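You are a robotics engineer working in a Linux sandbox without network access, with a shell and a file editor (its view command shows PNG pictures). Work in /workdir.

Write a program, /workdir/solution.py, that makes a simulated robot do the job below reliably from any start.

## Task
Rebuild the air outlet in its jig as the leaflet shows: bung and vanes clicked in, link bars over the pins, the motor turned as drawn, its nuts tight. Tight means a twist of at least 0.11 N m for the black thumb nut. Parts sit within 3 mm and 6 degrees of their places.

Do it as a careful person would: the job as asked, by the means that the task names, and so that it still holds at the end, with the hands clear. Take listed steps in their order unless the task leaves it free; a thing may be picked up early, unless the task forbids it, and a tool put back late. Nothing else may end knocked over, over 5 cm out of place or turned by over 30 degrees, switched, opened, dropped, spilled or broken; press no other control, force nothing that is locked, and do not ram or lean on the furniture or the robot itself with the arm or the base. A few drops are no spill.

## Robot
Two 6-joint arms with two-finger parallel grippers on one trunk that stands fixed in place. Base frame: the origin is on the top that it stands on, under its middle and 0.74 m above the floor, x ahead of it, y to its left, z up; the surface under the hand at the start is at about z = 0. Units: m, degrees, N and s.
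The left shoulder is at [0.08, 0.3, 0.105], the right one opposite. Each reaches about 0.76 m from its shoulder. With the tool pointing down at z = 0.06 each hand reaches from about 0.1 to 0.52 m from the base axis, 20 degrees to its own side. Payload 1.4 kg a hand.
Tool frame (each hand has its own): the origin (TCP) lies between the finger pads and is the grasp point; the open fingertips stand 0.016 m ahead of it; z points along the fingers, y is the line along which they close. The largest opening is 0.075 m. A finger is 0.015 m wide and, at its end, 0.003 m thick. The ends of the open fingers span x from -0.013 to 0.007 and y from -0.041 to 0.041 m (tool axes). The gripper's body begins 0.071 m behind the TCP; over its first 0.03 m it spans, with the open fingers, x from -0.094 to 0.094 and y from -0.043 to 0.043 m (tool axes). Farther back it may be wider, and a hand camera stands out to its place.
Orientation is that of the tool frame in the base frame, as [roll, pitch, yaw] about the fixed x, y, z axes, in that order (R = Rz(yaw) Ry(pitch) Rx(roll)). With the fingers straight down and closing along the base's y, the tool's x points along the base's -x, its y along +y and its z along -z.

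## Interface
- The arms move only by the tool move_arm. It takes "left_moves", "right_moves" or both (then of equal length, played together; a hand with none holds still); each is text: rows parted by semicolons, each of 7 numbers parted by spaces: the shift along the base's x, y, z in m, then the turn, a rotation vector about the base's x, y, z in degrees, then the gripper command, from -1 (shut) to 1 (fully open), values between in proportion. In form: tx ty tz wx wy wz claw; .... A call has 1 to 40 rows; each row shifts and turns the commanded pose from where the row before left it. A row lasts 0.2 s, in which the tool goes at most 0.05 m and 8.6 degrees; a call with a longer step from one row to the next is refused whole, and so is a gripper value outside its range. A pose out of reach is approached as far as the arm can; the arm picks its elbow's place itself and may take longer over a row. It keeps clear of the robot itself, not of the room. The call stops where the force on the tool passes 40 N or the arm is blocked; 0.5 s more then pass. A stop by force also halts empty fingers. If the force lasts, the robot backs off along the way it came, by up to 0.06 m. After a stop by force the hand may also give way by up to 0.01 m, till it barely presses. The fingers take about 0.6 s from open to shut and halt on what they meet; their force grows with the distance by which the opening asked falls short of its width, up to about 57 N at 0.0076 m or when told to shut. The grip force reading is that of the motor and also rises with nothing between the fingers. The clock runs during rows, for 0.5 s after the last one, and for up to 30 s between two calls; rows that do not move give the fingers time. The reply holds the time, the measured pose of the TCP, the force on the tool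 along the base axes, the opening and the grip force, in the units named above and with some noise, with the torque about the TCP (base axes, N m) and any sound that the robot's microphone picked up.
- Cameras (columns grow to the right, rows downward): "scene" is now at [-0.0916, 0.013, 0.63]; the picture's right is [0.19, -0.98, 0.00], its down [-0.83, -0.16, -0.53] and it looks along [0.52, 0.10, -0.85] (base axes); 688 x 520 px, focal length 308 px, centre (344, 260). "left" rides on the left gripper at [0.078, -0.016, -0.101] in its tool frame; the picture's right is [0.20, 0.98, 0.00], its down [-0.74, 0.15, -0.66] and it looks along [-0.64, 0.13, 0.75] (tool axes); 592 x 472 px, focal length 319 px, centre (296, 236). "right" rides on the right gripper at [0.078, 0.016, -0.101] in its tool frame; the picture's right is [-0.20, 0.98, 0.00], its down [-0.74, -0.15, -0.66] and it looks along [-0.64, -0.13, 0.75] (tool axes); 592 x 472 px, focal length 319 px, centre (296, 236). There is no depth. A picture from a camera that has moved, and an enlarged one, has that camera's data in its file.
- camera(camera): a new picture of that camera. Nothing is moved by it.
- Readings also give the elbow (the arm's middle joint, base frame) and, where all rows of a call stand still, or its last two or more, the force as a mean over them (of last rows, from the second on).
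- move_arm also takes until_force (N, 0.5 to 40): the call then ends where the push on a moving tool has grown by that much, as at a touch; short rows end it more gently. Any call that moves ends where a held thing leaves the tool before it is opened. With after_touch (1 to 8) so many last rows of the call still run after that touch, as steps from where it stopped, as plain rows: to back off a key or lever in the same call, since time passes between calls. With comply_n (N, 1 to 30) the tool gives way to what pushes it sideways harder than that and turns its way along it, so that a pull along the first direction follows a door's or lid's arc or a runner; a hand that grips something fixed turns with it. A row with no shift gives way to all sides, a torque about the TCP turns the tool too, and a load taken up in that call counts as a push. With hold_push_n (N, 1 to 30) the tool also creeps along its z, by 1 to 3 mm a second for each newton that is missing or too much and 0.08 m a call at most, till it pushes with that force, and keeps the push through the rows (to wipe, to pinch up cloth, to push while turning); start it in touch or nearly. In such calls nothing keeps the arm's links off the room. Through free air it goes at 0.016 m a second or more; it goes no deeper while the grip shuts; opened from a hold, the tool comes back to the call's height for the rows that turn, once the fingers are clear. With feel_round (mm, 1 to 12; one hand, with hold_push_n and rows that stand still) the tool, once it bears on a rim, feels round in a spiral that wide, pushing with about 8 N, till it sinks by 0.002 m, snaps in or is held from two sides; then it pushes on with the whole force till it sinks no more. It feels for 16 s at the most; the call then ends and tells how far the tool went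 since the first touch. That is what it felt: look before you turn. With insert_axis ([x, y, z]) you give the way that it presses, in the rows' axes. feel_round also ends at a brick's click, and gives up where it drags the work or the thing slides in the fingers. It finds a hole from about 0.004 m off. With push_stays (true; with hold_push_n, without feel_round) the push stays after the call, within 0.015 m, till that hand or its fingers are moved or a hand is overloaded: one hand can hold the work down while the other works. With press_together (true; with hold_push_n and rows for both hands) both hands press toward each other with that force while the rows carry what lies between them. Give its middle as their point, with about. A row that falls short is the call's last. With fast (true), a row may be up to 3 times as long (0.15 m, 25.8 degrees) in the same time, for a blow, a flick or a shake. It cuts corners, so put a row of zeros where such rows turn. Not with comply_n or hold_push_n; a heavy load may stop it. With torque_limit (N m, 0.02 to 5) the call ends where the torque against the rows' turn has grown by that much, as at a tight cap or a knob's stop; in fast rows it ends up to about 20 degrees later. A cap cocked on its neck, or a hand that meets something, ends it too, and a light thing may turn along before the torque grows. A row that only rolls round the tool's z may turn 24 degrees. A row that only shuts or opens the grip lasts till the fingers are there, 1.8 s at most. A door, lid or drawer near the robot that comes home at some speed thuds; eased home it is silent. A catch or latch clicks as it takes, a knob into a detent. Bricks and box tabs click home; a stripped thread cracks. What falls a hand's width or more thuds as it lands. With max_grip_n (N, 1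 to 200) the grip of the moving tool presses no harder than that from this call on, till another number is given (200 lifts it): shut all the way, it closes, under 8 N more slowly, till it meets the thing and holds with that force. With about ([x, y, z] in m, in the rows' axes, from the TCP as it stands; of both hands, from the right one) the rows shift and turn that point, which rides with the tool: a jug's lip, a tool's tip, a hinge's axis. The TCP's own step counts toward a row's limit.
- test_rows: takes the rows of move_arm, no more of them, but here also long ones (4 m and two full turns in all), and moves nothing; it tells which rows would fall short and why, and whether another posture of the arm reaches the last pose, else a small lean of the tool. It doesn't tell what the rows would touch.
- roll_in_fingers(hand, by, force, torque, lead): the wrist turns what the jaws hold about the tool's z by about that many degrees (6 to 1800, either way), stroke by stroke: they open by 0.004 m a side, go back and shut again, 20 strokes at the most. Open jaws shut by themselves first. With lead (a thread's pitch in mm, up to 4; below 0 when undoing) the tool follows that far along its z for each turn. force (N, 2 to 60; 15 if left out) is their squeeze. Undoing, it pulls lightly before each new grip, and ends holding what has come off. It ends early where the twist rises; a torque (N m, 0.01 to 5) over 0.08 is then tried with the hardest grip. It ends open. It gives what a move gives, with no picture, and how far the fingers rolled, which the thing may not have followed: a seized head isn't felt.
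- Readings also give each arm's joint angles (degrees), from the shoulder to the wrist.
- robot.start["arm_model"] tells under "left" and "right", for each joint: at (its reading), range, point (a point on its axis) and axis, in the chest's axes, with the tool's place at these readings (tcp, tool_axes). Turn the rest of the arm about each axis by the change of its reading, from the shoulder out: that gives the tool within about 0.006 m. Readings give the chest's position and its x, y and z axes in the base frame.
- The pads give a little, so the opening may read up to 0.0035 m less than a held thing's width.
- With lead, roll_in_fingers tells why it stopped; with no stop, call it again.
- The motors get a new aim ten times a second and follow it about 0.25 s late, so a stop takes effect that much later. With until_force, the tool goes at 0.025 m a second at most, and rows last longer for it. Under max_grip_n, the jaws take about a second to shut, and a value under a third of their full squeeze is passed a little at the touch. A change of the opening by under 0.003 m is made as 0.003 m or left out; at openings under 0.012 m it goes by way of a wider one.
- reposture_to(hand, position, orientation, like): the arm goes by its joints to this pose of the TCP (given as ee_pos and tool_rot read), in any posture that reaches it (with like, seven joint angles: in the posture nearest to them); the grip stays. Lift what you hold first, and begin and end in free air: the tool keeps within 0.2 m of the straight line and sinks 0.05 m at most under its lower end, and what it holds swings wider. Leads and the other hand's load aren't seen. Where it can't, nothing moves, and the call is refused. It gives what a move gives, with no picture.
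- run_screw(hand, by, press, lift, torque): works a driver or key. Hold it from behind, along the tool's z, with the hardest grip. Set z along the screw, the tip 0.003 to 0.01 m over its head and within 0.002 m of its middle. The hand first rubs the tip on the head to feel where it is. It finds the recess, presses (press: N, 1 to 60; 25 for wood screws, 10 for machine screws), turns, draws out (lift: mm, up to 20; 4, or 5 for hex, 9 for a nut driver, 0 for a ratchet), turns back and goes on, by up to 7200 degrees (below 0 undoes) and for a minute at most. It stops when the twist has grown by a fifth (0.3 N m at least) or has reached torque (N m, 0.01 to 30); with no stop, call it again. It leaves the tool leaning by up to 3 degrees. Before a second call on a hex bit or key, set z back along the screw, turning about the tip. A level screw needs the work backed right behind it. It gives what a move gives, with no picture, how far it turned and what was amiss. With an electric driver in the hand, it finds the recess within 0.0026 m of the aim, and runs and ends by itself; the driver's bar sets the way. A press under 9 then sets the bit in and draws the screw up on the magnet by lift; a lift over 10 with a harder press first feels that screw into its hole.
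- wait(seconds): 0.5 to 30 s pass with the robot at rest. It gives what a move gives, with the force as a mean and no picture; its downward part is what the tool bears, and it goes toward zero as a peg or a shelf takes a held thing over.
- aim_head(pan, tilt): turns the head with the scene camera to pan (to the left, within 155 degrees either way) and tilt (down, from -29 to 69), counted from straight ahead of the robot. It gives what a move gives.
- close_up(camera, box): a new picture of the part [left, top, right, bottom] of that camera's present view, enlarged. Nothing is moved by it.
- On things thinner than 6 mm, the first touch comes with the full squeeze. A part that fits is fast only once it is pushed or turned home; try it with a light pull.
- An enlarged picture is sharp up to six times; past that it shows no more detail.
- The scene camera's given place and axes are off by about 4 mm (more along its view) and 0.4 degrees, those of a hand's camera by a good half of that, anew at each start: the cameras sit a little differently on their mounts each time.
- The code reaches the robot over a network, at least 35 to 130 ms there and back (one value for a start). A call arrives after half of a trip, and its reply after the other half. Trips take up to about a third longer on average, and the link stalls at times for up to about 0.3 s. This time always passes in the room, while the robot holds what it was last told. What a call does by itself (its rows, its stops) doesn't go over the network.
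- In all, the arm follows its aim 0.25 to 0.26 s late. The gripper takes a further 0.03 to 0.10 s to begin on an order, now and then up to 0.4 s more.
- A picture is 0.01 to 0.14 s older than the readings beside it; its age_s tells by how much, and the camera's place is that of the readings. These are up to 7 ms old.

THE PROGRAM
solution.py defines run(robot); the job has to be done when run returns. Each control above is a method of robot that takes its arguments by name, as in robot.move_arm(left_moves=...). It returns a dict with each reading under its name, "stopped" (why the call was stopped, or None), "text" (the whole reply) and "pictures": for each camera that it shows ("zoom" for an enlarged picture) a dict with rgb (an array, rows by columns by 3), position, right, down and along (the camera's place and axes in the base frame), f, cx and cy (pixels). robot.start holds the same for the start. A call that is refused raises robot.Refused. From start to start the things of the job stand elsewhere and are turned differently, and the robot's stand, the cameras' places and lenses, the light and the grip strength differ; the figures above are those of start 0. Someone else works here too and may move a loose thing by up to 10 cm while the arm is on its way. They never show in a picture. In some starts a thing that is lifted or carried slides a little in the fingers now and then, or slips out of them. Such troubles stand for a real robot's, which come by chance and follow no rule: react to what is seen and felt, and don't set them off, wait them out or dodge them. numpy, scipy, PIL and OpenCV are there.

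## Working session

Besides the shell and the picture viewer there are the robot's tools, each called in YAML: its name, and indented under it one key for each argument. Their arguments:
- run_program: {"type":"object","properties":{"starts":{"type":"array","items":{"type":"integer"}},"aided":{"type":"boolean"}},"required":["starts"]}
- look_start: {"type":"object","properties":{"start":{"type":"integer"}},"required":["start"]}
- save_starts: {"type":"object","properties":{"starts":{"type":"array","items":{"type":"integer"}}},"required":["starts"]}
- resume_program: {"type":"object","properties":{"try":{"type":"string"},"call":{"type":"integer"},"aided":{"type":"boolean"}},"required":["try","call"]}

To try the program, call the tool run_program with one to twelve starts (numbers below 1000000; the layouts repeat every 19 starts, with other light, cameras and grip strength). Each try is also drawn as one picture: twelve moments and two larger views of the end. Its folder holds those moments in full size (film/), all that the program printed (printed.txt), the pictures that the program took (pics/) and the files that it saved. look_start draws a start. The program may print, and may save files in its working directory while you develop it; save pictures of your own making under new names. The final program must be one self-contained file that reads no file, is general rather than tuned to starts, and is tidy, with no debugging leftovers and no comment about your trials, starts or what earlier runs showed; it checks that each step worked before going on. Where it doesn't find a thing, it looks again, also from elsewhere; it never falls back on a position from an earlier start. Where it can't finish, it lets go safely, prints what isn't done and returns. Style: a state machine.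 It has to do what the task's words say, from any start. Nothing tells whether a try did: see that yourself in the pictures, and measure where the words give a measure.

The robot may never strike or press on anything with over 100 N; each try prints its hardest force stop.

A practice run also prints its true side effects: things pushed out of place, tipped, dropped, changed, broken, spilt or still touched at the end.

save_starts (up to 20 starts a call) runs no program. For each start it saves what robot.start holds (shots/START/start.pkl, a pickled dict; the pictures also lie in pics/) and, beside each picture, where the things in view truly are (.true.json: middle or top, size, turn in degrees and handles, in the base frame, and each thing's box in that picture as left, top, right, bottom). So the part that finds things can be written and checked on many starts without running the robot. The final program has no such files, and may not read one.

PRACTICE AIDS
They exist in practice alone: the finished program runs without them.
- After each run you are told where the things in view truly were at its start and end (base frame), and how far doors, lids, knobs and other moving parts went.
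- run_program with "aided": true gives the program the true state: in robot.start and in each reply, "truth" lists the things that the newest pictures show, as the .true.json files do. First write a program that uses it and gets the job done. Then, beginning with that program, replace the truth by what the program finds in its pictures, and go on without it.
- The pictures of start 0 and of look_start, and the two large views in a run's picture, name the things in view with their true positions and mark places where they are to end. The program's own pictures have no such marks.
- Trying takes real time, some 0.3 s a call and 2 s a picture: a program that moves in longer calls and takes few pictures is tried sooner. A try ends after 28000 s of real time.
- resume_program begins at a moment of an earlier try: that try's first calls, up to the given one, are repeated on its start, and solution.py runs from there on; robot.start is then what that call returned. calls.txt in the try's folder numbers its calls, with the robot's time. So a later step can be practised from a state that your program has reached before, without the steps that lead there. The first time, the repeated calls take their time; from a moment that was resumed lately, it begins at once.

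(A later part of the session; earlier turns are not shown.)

```bash
cd /workdir; cat src/j_job.py
```

```text
# -------------------------------------------------------------------------- the job

class Hold:
    """A part between the pads.  They centre and square it; in their plane it may shift and turn."""

    def __init__(self, arm, grasp, thing):
        self.arm, self.grasp, self.thing = arm, grasp, thing
        self.pads = inv(grasp.pose) @ grasp.pads
        free = self.freedoms()
        away = as_six(inv(arm.tool() @ self.pads) @ thing.pose @ grasp.pads)
        self.pose = self.pads @ offset(free @ np.linalg.lstsq(free, away, rcond=None)[0]) @ inv(grasp.pads)

    def freedoms(self):
        """The motions that the pads allow, in their axes: up, level, a tilt, and a spin of what is round."""
        up = unit(self.arm.tool()[2, :3] * (1, 0, 1))
        spin = self.grasp.pads[2, :3] * (not self.grasp.flat and not self.thing.kind.round)
        return block_diag(np.c_[up, np.cross(EY, up)], np.c_[EY, spin])

    def doubt(self, up, level, tilt):
        """Covariance in the part's axes of such motions (mm, degrees)."""
        free = self.freedoms() * (up * MM, level * MM, tilt * DEG, max(tilt, 2) * DEG)
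        change = adjoint(inv(self.pose) @ self.pads)
        return change @ (free @ free.T + spread(0.1, 0.4, 0.1, 0.7, 0.1, 0.7)) @ change.T

    def placed(self):
        return self.arm.tool() @ self.pose

    def firm(self):
        return self.arm.gap > 0.45 * self.grasp.width

    def balls(self):
        points = apply(self.pose, self.thing.kind.dots)
        return np.c_[points, np.full(len(points), 2 * MM)]


class Step:
    """One line of the leaflet, and how far it has got."""

    def __init__(self, name, kind, seat):
        self.name, self.kind, self.seat = name, kind, seat
        self.thing, self.done = None, False
        self.setbacks = self.effort = 0
        self.twists, self.drags = [], [0.05]


class State(Enum):
    SURVEY = auto()
    CHOOSE = auto()
    FIND = auto()
    PLAN = auto()
    PICK = auto()
    SET_DOWN = auto()
    INSERT = auto()
    FEEL = auto()
    PRESS = auto()
    RELEASE = auto()
    CHECK = auto()
    REACH_NUT = auto()
    WIND = auto()
    CHECK_NUT = auto()
    RECOVER = auto()
    FINISH = auto()
    DONE = auto()


class Job:
    """The state machine.  Each state is the method of its name, which returns the next state."""

    PARK = np.array([0, -25, 95, 70, 90, 0]) * DEG
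    MOST_SETBACKS, MOST_STATES = 8, 110
    SPIRAL = 2.2 * MM * np.array([(0, 0), (0, 1), (1, 1), (1, 0), (1, -1), (0, -1), (-1, -1), (-1, 0), (-1, 1), (0, 0),
                                  (1, 0), (2, 0.5), (2, -0.5), (1, 0), (-1, 0), (-2, -0.5), (-2, 0.5), (-1, 0), (0, 0)])
    NUT_GRASP, NUT_OPENING = hand((0, 0, 29 * MM)), 42 * MM
    NUT_SQUEEZE, TIGHT = 45, 0.2

    def __init__(self, robot):
        self.robot = robot
        self.arms = [Arm(robot, side) for side in ("left", "right")]
        self.eyes = {arm: Eye(robot, arm.side, arm) for arm in self.arms}
        self.scene = Eye(robot, "scene")
        self.world = World()
        self.scout = Scout(self.world, self.arms)
        self.steps = [Step(*step) for step in LEAFLET_STEPS]
        self.step, self.arm = self.steps[0], self.arms[0]
        self.move = self.hold = None
        self.views = {arm: [] for arm in self.arms}

    def run(self):
        state = State.SURVEY
        while state is not State.DONE:
            self.step.effort += 1
            if self.step.effort > self.MOST_STATES or self.step.setbacks >= self.MOST_SETBACKS:
                state = State.FINISH
            try:
                state = getattr(self, state.name.lower())()
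            except (Setback, self.robot.Refused) as trouble:
                print("%s, %s: %s" % (self.step.name, state.name.lower(), trouble))
                self.step.setbacks += 1
                self.arm.mishaps.append(self.arm.true_angles())
                state = State.RECOVER

    # -- getting about

    @property
    def eye(self):
        return self.eyes[self.arm]

    @property
    def seat(self):
        return self.world.frame @ self.step.seat

    def space(self, arm, without=(), parked=True, caution=1.0):
        other, = (a for a in self.arms if a is not arm)
        return Space(self.world, arm, other, self.PARK if parked else other.true_angles(), without, caution)

    def travel(self, posture):
        """Takes the working arm, with what it holds, to a posture.  If it is hemmed in, it goes back as it came."""
        arm, hold = self.arm, self.hold
        space = self.space(arm, [hold.thing] if hold else [], parked=False)
        while (way := space.route(posture, arm.gap, hold.balls() if hold else Space.NO_LOAD)) is None:
            if not arm.trail:
                raise Setback("the %s arm finds no clear way" % arm.side)
            arm.travel([arm.true_angles(), arm.trail.pop()])
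        arm.travel(way)
        arm.trail = list(way[1:][-2:])
        if hold and not hold.firm():
            raise Setback("the part has slipped out")

    def back_off(self):
        """Draws the empty hand back along its fingers or, failing that, upward."""
        tool = self.arm.tool()
        for goal in (tool @ shift(z=-0.03), shift(z=0.03) @ tool):
            with suppress(Setback, self.robot.Refused):
                self.arm.steer(goal, 8 * MM, free=False)
                return

    def use(self, arm):
        """Makes an arm the working one; the other gets out of its way."""
        if arm is not self.arm and np.abs(self.arm.true_angles() - self.PARK).max() > 6 * DEG:
            self.travel(self.PARK)
        self.arm = arm

    def best_view(self, arm, points, weights):
        """The new viewpoint from which an arm sees the most of some points, and how much that is."""
        eye, q = self.eyes[arm], self.space(arm).viewpoints()
        cameras = arm.chain.tool(q) @ eye.mount
        seen = (points - cameras[:, None, :3, 3]) @ cameras[:, :3, :3]
        pixels = eye.whole.project(seen)
        shown = eye.whole.shows(pixels, 10) & (eye.whole.sample(pixels, eye.whole.covered)[..., 0] == 0)
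        worth = (shown * sharpness(seen, eye.whole.f)) @ weights
        for before in self.views[arm]:
            worth *= 1 - np.exp(-np.sum((q - before) ** 2, 1) / (45 * DEG) ** 2)
        return worth.max(), q[worth.argmax()]

    def look_from(self, arm, posture):
        self.use(arm)
        self.views[arm].append(posture)
        self.travel(posture)
        return self.scout.survey(self.eye)

    def search(self, found, most):
        """Looks at ever new parts of the table till something is found."""
        world = self.world
        for _ in range(most):
            if found():
                break
            cells = world.inside(world.CELLS, 0.03)
            worth, posture, arm = max(((*self.best_view(arm, world.CELLS[cells], world.interest[cells]), arm)
                                       for arm in self.arms), key=lambda view: view[0] * (1 + (view[2] is self.arm)))
            self.look_from(arm, posture)
        return found()

    # -- the states

    def survey(self):
        """Finds the frame, learns both arms' errors from it, and finds the other things."""
        world = self.world
        self.scout.survey(self.scene)
        for arm in self.arms:
            self.arm = arm
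            self.travel(self.PARK)
            self.eye.find_mount()
        self.scout.survey(self.scene)
        if not self.search(lambda: world.frame is not None, 8):
            raise Setback("the frame is not found")
        marks = apply(world.frame, spots((0,), np.linspace(-225, 225, 16), DECK)[0])
        for arm in self.arms:
            framed = (self.look_from(arm, self.best_view(arm, marks, np.ones(len(marks)))[1]) for _ in range(7))
            if not all(any(framed) for _ in range(4)):
                raise Setback("the %s camera does not find the frame" % arm.side)
        self.search(lambda: not world.lost(), 10)
        return State.CHOOSE

    def choose(self):
        """Takes up the first step that isn't done, with the leftmost part of its kind."""
        steps = [step for step in self.steps if not step.done]
        if not steps:
            return State.FINISH
        step = self.step = steps[0]
        if not step.thing:
            for arm in self.arms:
                arm.mishaps.clear()
            taken = [other.thing for other in self.steps]
            step.thing = max((thing for thing in self.world.things if thing.kind is step.kind and thing not in taken),
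                             key=lambda thing: -1 if thing.pose is None else thing.pose[1, 3])
        return State.PLAN

    def find(self):
        """Looks for the part where it may be, then everywhere."""
        world, thing = self.world, self.step.thing
        self.views = {arm: [] for arm in self.arms}
        self.scout.survey(self.eye)
        if not self.search(lambda: thing.pose is not None, 6):
            world.interest[:], thing.strayed = 1, True
            self.scout.survey(self.scene)
            if not self.search(lambda: thing.pose is not None, 12):
                raise Setback("it is not found")
        return State.PLAN

    def plan(self):
        thing, hold = self.step.thing, self.hold
        if thing.pose is None:
            return State.FIND
        if thing.fitted:
            return State.REACH_NUT if self.step.twists else State.CHECK
        for caution in (1, 0.4, -0.2, -1):
            spaces = [self.space(arm, [thing], caution=caution) for arm in self.arms]
            self.move = plan_move(self.world, spaces, thing, self.seat, hold)
            if self.move:
                break
        else:
            if not hold:
                self.world.forget(thing.board or thing, thing.middle)
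            raise Setback("no hand can bring it to its place")
        if hold:
            return State.INSERT if self.move.final else State.SET_DOWN
        thing.pose = thing.pose @ self.move.taken
        return State.PICK

    def pick(self):
        thing, grasp, arm = self.step.thing, self.move.grasp, self.move.arm
        planned = thing.pose
        self.use(arm)
        self.travel(arm.postures(standoff(planned @ grasp.pose)))
        arm.grip(grasp.opening)
        if not self.scout.check(self.eye, thing, 0.03, 7, 7, 4, 3, 3, 7, flip=True):
            return self.miss()
        if not close_to(thing.pose, planned, 8 * MM, 8 * DEG):
            return State.PLAN
        arm.steer(thing.pose @ grasp.pose @ shift(z=-0.016), 0.01)
        if not self.scout.check(self.eye, thing, 0.018, 1.5, 1.5, 1.5, 1, 1, 2):
            arm.steer(standoff(thing.pose @ grasp.pose), 0.01)
            return self.miss()
        arm.approach(thing.pose @ grasp.pose, 0.012 * arm.tool()[:3, 2], 1.8 * MM, 2 * DEG)
        if not close_to(arm.tool(), thing.pose @ grasp.pose, 3.5 * MM, 4 * DEG):
            raise Setback("the hand does not get round it")
        arm.grip(0)
        if arm.gap < 0.45 * grasp.width:
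            thing.board = None
            self.world.forget(thing, thing.middle)
            raise Setback("the fingers shut on nothing")
        if not -3.5 * MM < arm.gap - grasp.width < 1.5 * MM:
            raise Setback("the fingers shut to %.1f mm" % (arm.gap / MM))
        self.hold, thing.board, arm.clicked = Hold(arm, grasp, thing), None, False
        if self.move.final and thing.kind.sits(thing.pose, self.seat, 4.5 * MM, 6 * DEG):
            return State.PRESS
        arm.steer(shift(z=0.02) @ arm.tool(), free=False)
        return State.INSERT if self.move.final else State.SET_DOWN

    def miss(self):
        """The part is not where it was: it has to be looked for."""
        thing = self.step.thing
        print("%s: it is not where it was" % self.step.name)
        self.step.setbacks += 0.5
        thing.fitted = False
        self.world.forget(thing.board or thing, thing.middle)
        return State.FIND

    def look_at_load(self, *doubts):
        """Takes a picture of the held part and what is under it, and notes how it lies in the hand.

        The doubts are tried in turn; one that is wider counts only if it gives a better fit.
        """
        hold, eye = self.hold, self.eye
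        kind = hold.thing.kind
        picture = eye.look(kind.around(hold.placed(), max(0.015, 0.05 - kind.size / 2)))
        whole = picture.cover
        picture.cover += kind.model.shape.mute().at(inv(eye.mount) @ hold.pose)
        framed = self.scout.take_bearings(eye, picture, [hold.thing])
        picture.cover = whole
        fits = [locate(kind.model, picture, inv(eye.mount) @ hold.pose, hold.doubt(*doubt)) for doubt in doubts]
        fit = fits[np.argmax([fit.support + 0.5 * fit.colour - 0.045 * k for k, fit in enumerate(fits)])]
        if fit.support > 0.5:
            hold.pose = eye.mount @ fit.pose
        return framed

    def set_down(self):
        arm, hold, put = self.arm, self.hold, self.move.put
        self.travel(arm.postures(shift(z=0.025) @ put @ inv(hold.pose)))
        self.look_at_load((1, 1, 1.5), (5, 1.5, 4), (8, 6, 12))
        arm.steer(put @ inv(hold.pose), 4 * MM, free=False)
        arm.press(put @ inv(hold.pose), -3 * EZ)
        return State.RELEASE

    def height(self):
        """How far the held part is over its seat."""
        return self.hold.placed()[2, 3] - self.move.put[2, 3]

    def aside(self):
        """How far the held part is beside its seat."""
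        return np.linalg.norm((self.hold.placed() - self.move.put)[:2, 3])

    def insert(self):
        """Brings the part over its seat, lines it up by sight, and lowers it."""
        arm, hold, put, entry = self.arm, self.hold, self.move.put, self.step.kind.entry
        self.travel(arm.postures(shift(z=entry + 0.014) @ put @ inv(hold.pose)))
        self.look_at_load((1, 1, 1.5), (5, 1.5, 4), (8, 6, 12))
        over = shift(z=entry + 0.004) @ put
        arm.steer(over @ inv(hold.pose))
        if not self.look_at_load((0.7, 0.7, 1), (5, 1.5, 4)) and not self.scout.take_bearings(
                self.eye, self.eye.look(), [hold.thing]):
            raise Setback("the frame is not seen")
        arm.approach(over @ inv(hold.pose), -0.009 * EZ, np.array([1, 0.9, 4]) * MM, 1.2 * DEG, 2)
        arm.steer(shift(z=0.002) @ put @ inv(hold.pose), 3 * MM, free=False)
        arm.press(arm.tool(), -4 * EZ, put[:3, 3])
        return State.FEEL if self.height() > 0.5 * entry else State.PRESS

    def feel(self):
        """Slides the part about on the rim that it stands on, till it sinks."""
        arm, hold, put = self.arm, self.hold, self.move.put
        rim = self.height()
        for point in self.SPIRAL[:10 if self.step.kind is NUTS else None]:
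            goal = shift(*point, self.height()) @ put
            force = 2 * unit((goal - hold.placed())[:3, 3]) - 5 * EZ
            arm.steer(goal @ inv(hold.pose), 1.2 * MM, free=False, rest=1,
                      give=arm.give(arm.true_angles(), force, goal[:3, 3]))
            rim = max(rim, self.height())
            if self.height() < rim - 3.5 * MM:
                break
        return State.PRESS

    def press(self):
        """Pushes the part home, harder and harder; if it stays high, it is lifted for a new try."""
        arm, hold, kind = self.arm, self.hold, self.step.kind
        home = arm.tool()
        for force in range(5, kind.push + 1, 4):
            if arm.clicked or (not kind.clicks and self.height() < 0.5 * MM):
                break
            home[2, 3] = arm.tool()[2, 3] - np.clip(self.height(), None, 3 * MM)
            try:
                arm.press(home, -force * EZ, self.move.put[:3, 3])
            except Stopped:
                break
        for _ in range(1 if self.height() < 2.5 * MM else 2):
            home[2, 3] = arm.tool()[2, 3] - min(self.height(), 0)
            arm.press(home, np.zeros(3))
        if not hold.firm():
            raise Setback("the part has slipped out")
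        touch, aside = self.height(), self.aside()
        if (touch > 2.5 * MM or aside > 6 * MM) and not (kind.clicks and arm.clicked):
            arm.steer(shift(z=kind.entry + 0.005 - min(touch, 0)) @ arm.tool(), free=False)
            hold.pose = inv(arm.tool()) @ shift(z=min(kind.entry - touch, 0)) @ hold.placed()
            raise Setback("it stands %.0f mm over its seat and %.0f mm beside it" % (touch / MM, aside / MM))
        if kind.clicks and not arm.clicked:
            print("%s: no click was heard" % self.step.name)
        hold.thing.fitted = True
        return State.RELEASE

    def release(self):
        hold, self.hold = self.hold, None
        hold.thing.pose = self.move.put
        self.arm.grip(hold.grasp.opening)
        self.back_off()
        return State.PLAN

    def check(self):
        """Looks whether the part sits where it should."""
        step, thing, seat = self.step, self.step.thing, self.move.put
        clicked = step.kind.clicks and self.arm.clicked
        for margin in (0.025, 0.07):
            seen = self.scout.check(self.eye, thing, margin, 1, 1, 2, 1.5, 1.5, 1.5)
            if seen and step.kind.sits(thing.pose, seat, np.array([3, 3, 5.5 if step.kind is NUTS else 3]) * MM, 6 * DEG):
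                break
        else:
            thing.fitted = clicked
            if not clicked and not seen:
                return self.miss()
            if not clicked:
                raise Setback("it does not sit in its place")
            print("%s: it clicked in, but the picture does not bear that out" % step.name)
        if step.kind is NUTS:
            return State.REACH_NUT
        thing.pose, thing.fast, step.done = seat, step.kind.clicks, True
        return State.CHOOSE

    def nut_tools(self, angles, rise=0.0):
        """Tool poses round the nut, turned so far from the arm's line to it."""
        x, y, z = self.seat[:3, 3]
        bearing = np.arctan2(y - self.arm.chain.points[0, 1], x - self.arm.chain.points[0, 0])
        return flat_pose(x, y, z + rise, bearing + np.asarray(angles) * DEG) @ self.NUT_GRASP

    def swing(self, start, end, sink=0.0, **options):
        angles = np.linspace(start, end, int(abs(end - start) / 7.5) + 2)[1:]
        self.arm.follow(self.arm.postures(self.nut_tools(angles, -sink)), **options)

    def reach_nut(self):
        """Brings the nearer hand down round the nut, wound up for a stroke."""
        self.use(min(self.arms, key=lambda arm: np.linalg.norm(arm.chain.points[0] - self.seat[:3, 3])))
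        arm = self.arm
        self.travel(arm.postures(self.nut_tools(90, 0.03)))
        arm.grip(self.NUT_OPENING)
        self.scout.take_bearings(self.eye, self.eye.look())
        arm.approach(self.nut_tools(90, 0.016), -0.012 * EZ, 3.5 * MM, 3 * DEG)
        arm.steer(self.nut_tools(90), free=False)
        return State.WIND

    def wind(self):
        """Gives the nut a stroke: half a turn, or a short one once it resists.

        It is tight when, in two strokes, the twist less the wrist's own drag was well over what is asked.
        """
        arm, step = self.arm, self.step
        arm.grip(0, max_grip_n=self.NUT_SQUEEZE if len(step.twists) < 18 else 200)
        if arm.gap < 8 * MM:
            step.twists, step.thing.fitted = [], False
        if abs(arm.gap - 17 * MM) > 2.5 * MM:
            raise Setback("the fingers shut to %.1f mm" % (arm.gap / MM))
        end = 45 if step.twists and step.twists[-1] > self.TIGHT / 2 else -90
        try:
            self.swing(90, end, 1.5 * MM, free=False, rest=1, torque_limit=self.TIGHT)
            step.twists.append(arm.torque[2] - np.median(step.drags))
        except Stopped:
            rolled_off = arm.gap < 8 * MM
            step.twists.append(self.TIGHT * (0.9 if rolled_off else 1))
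        arm.grip(self.NUT_OPENING, max_grip_n=200)
        if sum(twist >= self.TIGHT for twist in step.twists) >= 2:
            return State.CHECK_NUT
        self.swing(wrap(yaw_of(arm.tool()) - yaw_of(self.nut_tools(0))) / DEG, 90)
        step.drags.append(-arm.torque[2])
        return State.WIND

    def check_nut(self):
        """Looks whether the nut resists because it is down, not because it jams on the way."""
        nut = self.step.thing
        self.back_off()
        nut.pose = down = shift(z=-THREAD * MM) @ self.seat
        self.scout.take_bearings(self.eye, self.eye.look())
        if self.scout.check(self.eye, nut, 0.05, 0.5, 0.5, 2, 0.7, 0.7, 0.1) and nut.pose[2, 3] > down[2, 3] + 2.7 * MM:
            self.step.twists = [0] * len(self.step.twists)
            raise Setback("it stands %.1f mm high" % ((nut.pose - down)[2, 3] / MM))
        nut.pose, self.step.done = down, True
        return State.CHOOSE

    def recover(self):
        """Gets the hand free after a setback, and goes on from what is known."""
        arm, hold = self.arm, self.hold
        if hold:
            there = self.aside() < 0.012
            if hold.firm():
                return State.PRESS if there and self.move.final and self.height() < 3 * MM else State.PLAN
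            self.hold, hold.thing.pose, hold.thing.strayed = None, self.move.put, True
            if not there:
                self.world.forget(hold.thing, hold.placed()[:3, 3])
        with suppress(Setback, self.robot.Refused):
            if arm.claw == -1:
                arm.grip(arm.gap + 0.02, max_grip_n=200)
        if arm.tool()[2, 3] < 0.085:
            self.back_off()
        return State.CHOOSE if self.world.frame is not None else State.SURVEY

    def let_go(self):
        """Lowers what the hand holds till it rests on something, and opens the hand."""
        arm, hold, self.hold = self.arm, self.hold, None
        if hold:
            low = apply(hold.placed(), hold.thing.kind.corners)[:, 2].min()
            with suppress(Setback, self.robot.Refused):
                arm.steer(shift(z=-low) @ arm.tool(), free=False, until_force=6)
            hold.thing.pose = hold.placed()
        self.recover()

    def finish(self):
        """Lets go, takes the hands away and tells what isn't done."""
        self.let_go()
        for arm in [self.arm] + self.arms:
            try:
                self.use(arm)
                self.travel(self.PARK)
            except (Setback, self.robot.Refused) as trouble:
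                print("the %s arm is not parked: %s" % (arm.side, trouble))
        left = [step.name for step in self.steps if not step.done]
        print("Not done: " + ", ".join(left) if left else "The outlet is rebuilt.")
        return State.DONE


def run(robot):
    Job(robot).run()
```

```bash
cd /workdir; cat src/a_head.py src/f_kinds.py src/g_world.py src/i_scout.py
```

```text
"""Rebuilds the air conditioner outlet in its jig: bung, vanes, link bars, motor, nuts.

Parts are found in the pictures by fitting the outlines of small 3-D models.  The hand
cameras see the held part and the outlet frame together, and the arms are steered by
the difference between the two, with their joint friction made up for.  Units: m, rad.
"""
from contextlib import suppress
from enum import Enum, auto

import cv2
import numpy as np
from scipy import ndimage
from scipy.linalg import block_diag
from scipy.sparse.csgraph import dijkstra
from scipy.spatial import ConvexHull
from scipy.spatial.transform import Rotation

MM = 1e-3
DEG = np.pi / 180
EX, EY, EZ = np.eye(3)
OPEN = 75 * MM
RANDOM = np.random.default_rng(0)


# ---------------------------------------------------------------------------- poses

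def rot(vector):
    """Rotation matrix of a rotation vector."""
    return cv2.Rodrigues(np.array(vector, float))[0]


def rotvec(matrix):
    return Rotation.from_matrix(matrix[:3, :3]).as_rotvec()


def square(matrix):
    """The rotation nearest to a matrix of rounded numbers."""
    return Rotation.from_matrix(np.array(matrix, float)).as_matrix()


def unit(v):
    v = np.asarray(v, float)
    return v / (np.linalg.norm(v, axis=-1, keepdims=True) + 1e-12)


def wrap(angle):
    return (angle + np.pi) % (2 * np.pi) - np.pi


def pose(position=(0, 0, 0), rotation=None):
    t = np.eye(4)
    t[:3, 3] = position
    if rotation is not None:
        t[:3, :3] = rotation
    return t


def shift(x=0.0, y=0.0, z=0.0):
    return pose((x, y, z))


def turn(axis, angle):
    return pose(rotation=rot(np.asarray(axis) * angle))


def flat_pose(x, y, z, yaw):
    """The pose, or poses, of a thing that is only turned about the vertical."""
    x, y, z, yaw = np.broadcast_arrays(x, y, z, yaw)
    c, s, o = np.cos(yaw), np.sin(yaw), np.zeros(x.shape)
    return np.stack([c, -s, o, x, s, c, o, y, o, o, o + 1, z, o, o, o, o + 1], -1).reshape(x.shape + (4, 4))


def yaw_of(t):
    return np.arctan2(t[1, 0], t[0, 0])


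def inv(t):
    return pose(-t[:3, :3].T @ t[:3, 3], t[:3, :3].T)


def apply(t, points):
    return np.asarray(points, float) @ t[:3, :3].T + t[:3, 3]


def offset(six):
    """Pose of a shift and a rotation vector."""
    return pose(six[:3], rot(six[3:]))


def as_six(t):
    return np.r_[t[:3, 3], rotvec(t)]


def close_to(a, b, distance, angle):
    """Whether two poses differ by less than a distance along each axis and an angle."""
    return np.all(np.abs(a[:3, 3] - b[:3, 3]) < distance) and np.linalg.norm(rotvec(inv(a) @ b)) < angle


def adjoint(t):
    """Turns a small shift and turn, given in the axes t, into the same motion in those t stands in."""
    r = t[:3, :3]
    return np.block([[r, np.cross(t[:3, 3], r.T).T], [0 * r, r]])


def spread(*values, of=None):
    """Covariance of three errors in mm and three in degrees.

    They are along and about a thing's own axes or, given its pose, the axes it stands in.
    """
    axes = np.kron(np.eye(2), np.eye(3) if of is None else of[:3, :3])
    return axes.T @ np.diag(np.square(np.multiply(values, [MM, MM, MM, DEG, DEG, DEG]))) @ axes


# ----------------------------------------------------- kinds of things, ways to hold them

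def hand(point, yaw=0.0, tilt=0.0):
    """A tool pose that points down, but for a tilt ahead about the line along which it closes."""
    return pose(point, rot(EZ * yaw) @ rot(-EY * tilt) @ np.diag([-1.0, 1.0, -1.0]))


class Grasp:
    """The pads meet at a point of the part, some depth ahead of the TCP (mm, degrees)."""

    def __init__(self, point, depth, yaw, tilt, width, cost, roll=0, flat=True):
        self.width, self.cost, self.flat = width * MM, cost, flat
        self.pads = pose(np.multiply(point, MM)) @ turn(EX, roll * DEG) @ hand((0, 0, 0), yaw * DEG, tilt * DEG)
        self.pose = self.pads @ shift(z=-depth * MM)
        self.opening = np.clip(self.width + 18 * MM, 34 * MM, OPEN)

    def spares(self, shape):
        """Whether the shut fingers keep off a shape of the part."""
        balls = finger_balls(self.width)
        return shape.distance(apply(self.pose, balls[:, :3]), balls[:, 3]).min() > 1 * MM


class Kind:
    """What is known beforehand of a kind of thing.

    downs: the ways in which it can lie, the usual one first.  turns: how many turns about
    its z look alike.  entry: how far over its seat it first meets the work.  push: the most
    that it is pushed home with (N).  plain: the share of its outline that a good view shows.
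    """

    def __init__(self, name, model, count, downs=(-EZ,), turns=1, grasps=(), entry=0.0, push=0, clicks=False,
                 plain=0.76):
        self.name, self.model, self.count, self.push, self.clicks, self.plain = name, model, count, push, clicks, plain
        self.grasps, self.entry, self.round = list(grasps), entry * MM, turns > 2
        self.symmetries = flat_pose(0, 0, 0, np.arange(turns) * 2 * np.pi / turns)
        corners = model.shape.triangles.reshape(-1, 3)
        self.corners = corners[ConvexHull(corners).vertices]
        self.dots = np.r_[dots(model.shape, 50)[0], self.corners[::len(self.corners) // 16 + 1]]
        self.middle, self.size = (corners.min(0) + corners.max(0)) / 2, np.ptp(corners, axis=0).max()
        self.rests = []
        for down in unit(downs):
            axis = EY if abs(down[2]) > 0.99 else unit(np.cross(down, -EZ))
            rest = turn(axis, np.arccos(-down[2]))
            self.rests.append(shift(*-apply(rest, self.middle)[:2], -apply(rest, self.corners)[:, 2].min()) @ rest)

    def squared(self, placed):
        """The pose of a round thing spun till its y is level."""
        return placed @ turn(EZ, np.arctan2(placed[2, 1], placed[2, 0])) if self.round else placed

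    def sits(self, placed, seat, distance, angle):
        """Whether a pose is near a seat, in any of the turns that look alike."""
        if self.round:
            placed = placed @ turn(EZ, -yaw_of(inv(seat) @ placed))
        return any(close_to(placed @ alike, seat, distance, angle) for alike in self.symmetries)

    def laid(self, placed):
        """The pose turned into one of the ways to lie, if it is nearly in one."""
        for rest in self.rests:
            up = self.squared(placed)[:3, :3] @ rest[2, :3]
            if up[2] > np.cos(6 * DEG):
                middle = apply(placed, self.middle)
                return pose(middle, rot(np.cross(up, EZ))) @ pose(-middle) @ placed
        return placed

    def doubt(self, placed, *values):
        """Covariance in own axes of errors of the middle along and about the base's axes (mm, degrees)."""
        change = adjoint(pose(self.middle))
        return change @ spread(*values, of=placed) @ change.T

    def around(self, placed, margin):
        """Points that enclose the thing with a margin."""
        ways = np.r_[np.eye(3), -np.eye(3)]
        return (apply(placed, self.corners)[:, None] + margin * ways).reshape(-1, 3)


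def loaded_rack(holders):
    vanes = [("black|grey", 2, dots(join(BLADE.at(t) for t in holders), 60))] if holders else []
    return Model(RACK.shape + join(VANE_BODY.at(t) for t in holders), *RACK.patches, *vanes)


TILTS = list(range(-180, 180, 15))
FRAMES = Kind("frame", FRAME, 1)
LEAFLETS = Kind("leaflet", LEAFLET, 1)
RACKS = Kind("vane board", loaded_rack(HOLDERS), 2)
RAIL_BOARDS = Kind("link board", RAILS, 1, turns=2)
TRAYS = Kind("motor board", TRAY, 1)
BUNGS = Kind("bung", BUNG, 1, (-EZ, (-4, 0, 1), (-2, 0, -1), EZ), 24,
             [Grasp((0, 0, 21), 11, 0, t, 16, abs(t - 7.5) / 30, flat=False) for t in TILTS], 10.6, 33, True)
VANES = Kind("vane", VANE, 8, ((0, 14, 1), (0, -14, 1)), 1,
             [Grasp((-4, 0, 39), 7, yaw, t, 3.2, abs(t - 12) / 25 + yaw / 180)
              for yaw in (0, 180) for t in range(-20, 51, 5)], 10.4, 29, True)
BARS = Kind("link bar", BAR, 2, (-EZ,), 2,
            [Grasp((0, y, 5.5 + abs(t) / 25), 12, -90, t, 12, abs(t - 5) / 30 + abs(y - 3) / 25)
             for y in (3, -35, 41) for t in range(-25, 46, 10)], 14, 13, plain=0.92)
MOTORS = Kind("motor", MOTOR, 1, (-EZ, EZ), 1,
              [Grasp((0, -2.9, 19.5), 11, yaw, t, 40.7, abs(t) / 30) for yaw in (0, 180) for t in range(-24, 41, 8)]
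              + [grasp for yaw in range(0, 360, 12) for t in range(-24, 41, 8)
                 if (grasp := Grasp((0, 0, 19.5), 11, yaw, t, 35, 1 + abs(t) / 30, flat=False)).spares(PLUG + EARS)],
              14.2, 9, plain=0.6)
NUTS = Kind("nut", NUT, 2, (-EX, EZ, -EZ), 24,
            [Grasp((0, 0, 18.5), 11, 0, t, 18, 0, flat=False) for t in TILTS + [-48, -51, -54, -67, 132, 129, 126, 113]]
            + [Grasp((0, 0, 11.5), 11, 0, t, 23, 2, roll) for roll in (90, -90) for t in (0, 7.5)], 9.3, 5)
BOARD_KINDS = (RACKS, RAIL_BOARDS, TRAYS)
KINDS = (FRAMES, LEAFLETS, *BOARD_KINDS, BARS, MOTORS, BUNGS, NUTS, VANES)

# The leaflet's steps, in their order: what goes where in the frame's axes.
# A nut is put on where its thread begins, and wound down from there.
THREAD = 3.5
LEAFLET_STEPS = (
    [("drain bung", BUNGS, shift(*np.r_[DRAIN, DECK - 10.6] * MM))]
    + [("vane %d" % (k + 1), VANES, shift(0, y * MM, DECK * MM)) for k, y in enumerate(SLOTS)]
    + [("link bar %d" % (k + 1), BARS, shift(PIN * MM, np.mean(SLOTS[4 * k:4 * k + 4]) * MM, (DECK + 40) * MM))
       for k in (0, 1)]
    + [("motor", MOTORS, shift(*np.r_[WELL, DECK - 11] * MM))]
    + [("nut %d" % (k + 1), NUTS, shift(x * MM, WELL[1] * MM, (DECK + EAR - 11 + THREAD) * MM))
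       for k, x in enumerate(STUDS)])

# ------------------------------------------------------------------------ the world

class Thing:
    """Something on the table; its pose is None while it isn't known.

    A vane that still stands on its board knows that board and its holder there.
    What has strayed may lie in any way.
    """

    def __init__(self, kind, board=None, holder=None):
        self.kind, self.board, self.holder = kind, board, holder
        self.pose = None
        self.fitted = self.fast = self.strayed = False

    @property
    def middle(self):
        return apply(self.pose, self.kind.middle)

    def shape(self):
        return (RACK if self.kind is RACKS else self.kind.model).shape.at(self.pose)


class World:
    """The things of the job, and a map of the table in cells."""

    CELL = 0.02
    XS, YS = np.arange(0.02, 0.85, CELL), np.arange(-0.96, 0.97, CELL)
    CELLS = np.stack([*np.meshgrid(XS, YS, indexing="ij"), np.zeros((len(XS), len(YS)))], -1)
    LEVELS = np.array([0, 5, 8, 17, DECK]) * MM

    def __init__(self):
        self.things = [Thing(kind) for kind in KINDS if kind is not VANES for _ in range(kind.count)]
        self.things += [Thing(VANES, board, holder) for board in self.lost(RACKS) for holder in HOLDERS]
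        self.table, self.bare = np.zeros((2,) + self.CELLS.shape[:2], bool)
        self.interest = np.ones(self.table.shape)

    def known(self, *kinds):
        return [thing for thing in self.things if thing.kind in (kinds or KINDS) and thing.pose is not None]

    def lost(self, *kinds):
        return [thing for thing in self.things if thing.kind in (kinds or KINDS) and thing.pose is None
                and not thing.board]

    @property
    def frame(self):
        return self.things[0].pose

    def clicked_in(self):
        return [thing for thing in self.things if thing.fast]

    def model(self, thing):
        """What a thing looks like: the frame with what is fast in it, a board with the vanes still on it."""
        if thing.kind is FRAMES and self.clicked_in():
            parts = join(part.shape() for part in self.clicked_in()).at(inv(thing.pose))
            return Model(FRAME.shape + parts, *FRAME.patches)
        if thing.kind is RACKS:
            return loaded_rack([vane.holder for vane in self.things if vane.board is thing])
        return thing.kind.model

    def shapes(self, without=(), near=None, within=0.2):
        """The known things as obstacles; given a point, only those round it."""
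        return join(thing.shape().mute() for thing in self.known() if thing not in without and (
            near is None or np.linalg.norm(thing.middle - near) < within + thing.kind.size / 2))

    def move(self, thing, placed):
        """Gives a thing its pose, or None, and with a board the vanes on it."""
        thing.pose = placed
        for vane in self.things:
            if vane.board is thing:
                vane.pose = None if placed is None else placed @ vane.holder

    def admit(self, thing, placed):
        """Puts a thing where it was seen, unless another stands there.  Parts within a board were misjudged."""
        kind = thing.kind
        shape, middle = kind.model.shape.at(placed), apply(placed, kind.middle)
        if any(np.linalg.norm(other.middle - middle) < min(0.025 + 0.1 * kind.size, 0.035)
               for other in self.known(kind)):
            return False
        rivals = [other for other in self.known() if not other.board
                  and min(shape.distance(apply(other.pose, other.kind.dots)).min(),
                          other.shape().distance(apply(placed, kind.dots)).min()) < -3 * MM]
        if kind.grasps and rivals:
            return False
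        for other in rivals:
            if not other.fitted and other.kind is not FRAMES:
                self.move(other, None)
        self.move(thing, placed)
        return True

    def forget(self, thing, round_):
        """Notes that a thing is not where it was, and must be somewhere round a point."""
        self.move(thing, None)
        thing.strayed = True
        self.interest = 0.02 + np.exp(-0.5 * np.sum((self.CELLS - round_)[..., :2] ** 2, 2) / 0.1 ** 2)

    def settle(self, kind, placed, eye):
        """Moves a pose along the line of sight till it rests on what is under it."""
        placed = kind.laid(kind.squared(placed))
        way = apply(placed, kind.middle) - eye
        low = apply(placed, kind.corners)[:, 2].min()
        ground = join(thing.shape() for thing in self.known(FRAMES, *BOARD_KINDS))
        for height in sorted(self.LEVELS, key=lambda z: abs(z - low)) if kind.grasps else [0]:
            moved = pose(way * (height - low) / way[2]) @ placed
            gap = ground.distance(apply(moved, kind.dots)).min()
            if not kind.grasps or (gap > -2 * MM and (height == 0 or gap < 2 * MM)):
                return moved
        return placed

    def walls(self):
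        """How far the table is known to reach: ahead, to the right and to the left."""
        xs, ys = (values[self.table.sum(axis) >= 5] for axis, values in ((1, self.XS), (0, self.YS)))
        return xs.max(initial=0.66), ys.min(initial=-0.46), ys.max(initial=0.46)

    def inside(self, points, margin=0.08):
        """Which points lie on the table, or so little beyond what is known of it."""
        far, right, left = self.walls()
        x, y = points[..., 0], points[..., 1]
        return (x > 0.01) & (x < far + margin) & (y > right - margin) & (y < left + margin)

    def note_table(self, picture):
        """Notes which cells a picture shows, and which of them as bare table."""
        seen = apply(inv(picture.pose), self.CELLS)
        pixels = picture.project(seen)
        shown = picture.shows(pixels, 3) & (picture.sample(pixels, picture.covered)[..., 0] == 0)
        shown &= np.linalg.norm(seen, axis=2) < picture.f / 250
        table = shown & (picture.sample(pixels, picture.colour("table", 1))[..., 0] > 0.7)
        self.table |= table
        self.bare = np.where(shown, table, self.bare)
        self.interest *= 1 - 0.9 * shown * sharpness(seen, picture.f)

    def free_spots(self, without):
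        """Middles of bare patches of the table, with the room round each."""
        points = self.CELLS + (0, 0, 0.004)
        gone = without.shape().distance(points) < 0.015
        room = np.minimum(ndimage.distance_transform_edt(np.pad(self.bare | gone, 1))[1:-1, 1:-1] * self.CELL,
                          self.shapes([without]).distance(points, most=0.12))
        return self.CELLS[room > 0.055], room[room > 0.055]


def sharpness(seen, f):
    """How well a camera makes out small things at some points in its axes, from 0 to 1."""
    return np.minimum(1, (f / 850 / np.linalg.norm(seen, axis=-1)) ** 3)




# -------------------------------------------------------------------- finding things

class Scout:
    """Finds things in the cameras' pictures and keeps the world up to date."""

    def __init__(self, world, arms):
        self.world, self.arms = world, arms

    def hide_robot(self, picture):
        for middles, radii in [arm.balls() for arm in self.arms] + [(MAST_BALLS[:, :3], MAST_BALLS[:, 3])]:
            picture.hide_balls(middles, radii)
        return picture

    def obstacles(self, picture, thing, placed):
        """What may hide a thing, in the camera's axes."""
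        company = [other for other in self.world.things if thing in (other, other.board)]
        shape = self.world.shapes(company, apply(placed, thing.kind.middle))
        if thing.kind is RAIL_BOARDS:
            shape += join(BAR_BODY.mute().at(placed @ seat) for seat in RAIL_SEATS)
        return shape.at(inv(picture.pose))

    def take_bearings(self, eye, picture, without=()):
        """Corrects an arm's calibration by the frame, if its picture shows that."""
        world = self.world
        if world.frame is None:
            return False
        obstacles = world.shapes([world.things[0], *world.clicked_in(), *without], world.frame[:3, 3], 0.3)
        return eye.find_frame(picture, world.model(world.things[0]), world.frame, obstacles.at(inv(picture.pose)))

    def fit(self, picture, thing, guesses, doubts, expected):
        """The best pose of a thing near one of some guesses, or None.  Less is asked of what was expected there."""
        kind, model, to_camera = thing.kind, self.world.model(thing), inv(picture.pose)
        share, count = (0.1, 20) if expected else (0.4, 50) if kind.size > 0.3 else (0.7, 20)
        best, placed = None, None
        for guess in guesses:
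            obstacles = self.obstacles(picture, thing, guess)
            fit = locate(model, picture, to_camera @ guess, kind.doubt(guess, *doubts), obstacles)
            fit.share = picture.sees(apply(fit.pose, kind.dots), obstacles).mean()
            fit.striking = kind in BOARD_KINDS and fit.share > 0.25 and fit.support + fit.colour > 1.55
            fit.merit -= fit.share < share and not fit.striking
            if best is None or fit.merit > best.merit:
                best, placed = fit, picture.pose @ fit.pose
                if kind.round:
                    placed = placed @ turn(EZ, -as_six(inv(guess) @ placed)[5])
        support = best.support + 0.2 * expected
        plain = best.share >= share and support > kind.plain and support + best.colour > 1.05
        return placed if best.count >= count and (plain or best.striking) else None

    def check(self, eye, thing, margin, *doubts, flip=False):
        """Looks whether a thing is near where it is thought to be, and notes just where."""
        whole = thing.board or thing
        picture = eye.look((whole if flip else thing).kind.around((whole if flip else thing).pose, margin))
        if thing.fitted:
            self.take_bearings(eye, picture)
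        guesses = [whole.pose]
        if flip and len(whole.kind.symmetries) == 1:
            guesses.append(pose(whole.middle) @ turn(EZ, np.pi) @ pose(-whole.middle) @ whole.pose)
        placed = self.fit(picture, whole, guesses, doubts, True)
        if placed is not None:
            self.world.move(whole, placed if thing.fitted or thing.board else thing.kind.laid(placed))
        return placed is not None

    def survey(self, eye):
        """Takes a picture and looks all over it for what is missing.  Tells whether it shows the frame."""
        world, picture = self.world, eye.look()
        framed = eye.arm and self.take_bearings(eye, picture)
        world.note_table(self.hide_robot(picture))
        in_view = picture.covered
        for kind in KINDS:
            for thing in world.lost(kind):
                grounds = (*BOARD_KINDS, FRAMES) if thing.strayed else BOARD_KINDS
                others = [other.shape() for other in world.known() if not (kind.grasps and other.kind in grounds)]
                others += [JIG_RIM.at(other.pose) for other in world.known(FRAMES)]
                picture.covered = in_view.copy()
                picture.mask(join(others).at(inv(picture.pose)), 4 * MM)
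                if not self.spot(eye, picture, thing):
                    break
        return framed

    def spot(self, eye, picture, thing):
        """Scans a picture for a thing's colours, and takes a closer look at the likeliest places."""
        world, kind, origin = self.world, thing.kind, picture.pose[:3, 3]
        rests = kind.rests if thing.strayed else kind.rests[:1]
        found = [(score, guess) for rest in rests for score, guess in scan(world.model(thing), picture, rest, world.inside)
                 if kind is not LEAFLETS or abs(yaw_of(guess)) < 50 * DEG]
        found = [guess for score, guess in sorted(found, key=lambda hit: -hit[0])[:12] if score > 0.45]
        for _ in range(3):
            if not found:
                break
            middle = apply(found[0], kind.middle)
            same = [np.linalg.norm(apply(guess, kind.middle) - middle) < 0.4 * kind.size for guess in found]
            guesses = [world.settle(kind, guess, origin) for guess, near in zip(found, same) if near][:4]
            found = [guess for guess, near in zip(found, same) if not near]
            close = picture if kind.size > 0.3 else self.hide_robot(eye.look(kind.around(guesses[0], 0.03), 5))
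            width, swivel = 3 + 40 * kind.size, 3 + 0.3 / kind.size
            for tilt in (1, 12) if kind.grasps else (1,):
                placed = self.fit(close, thing, guesses, (width, width, 4, tilt, tilt, swivel), False)
                if placed is not None and world.admit(thing, world.settle(kind, placed, origin)):
                    return True
        return False
```

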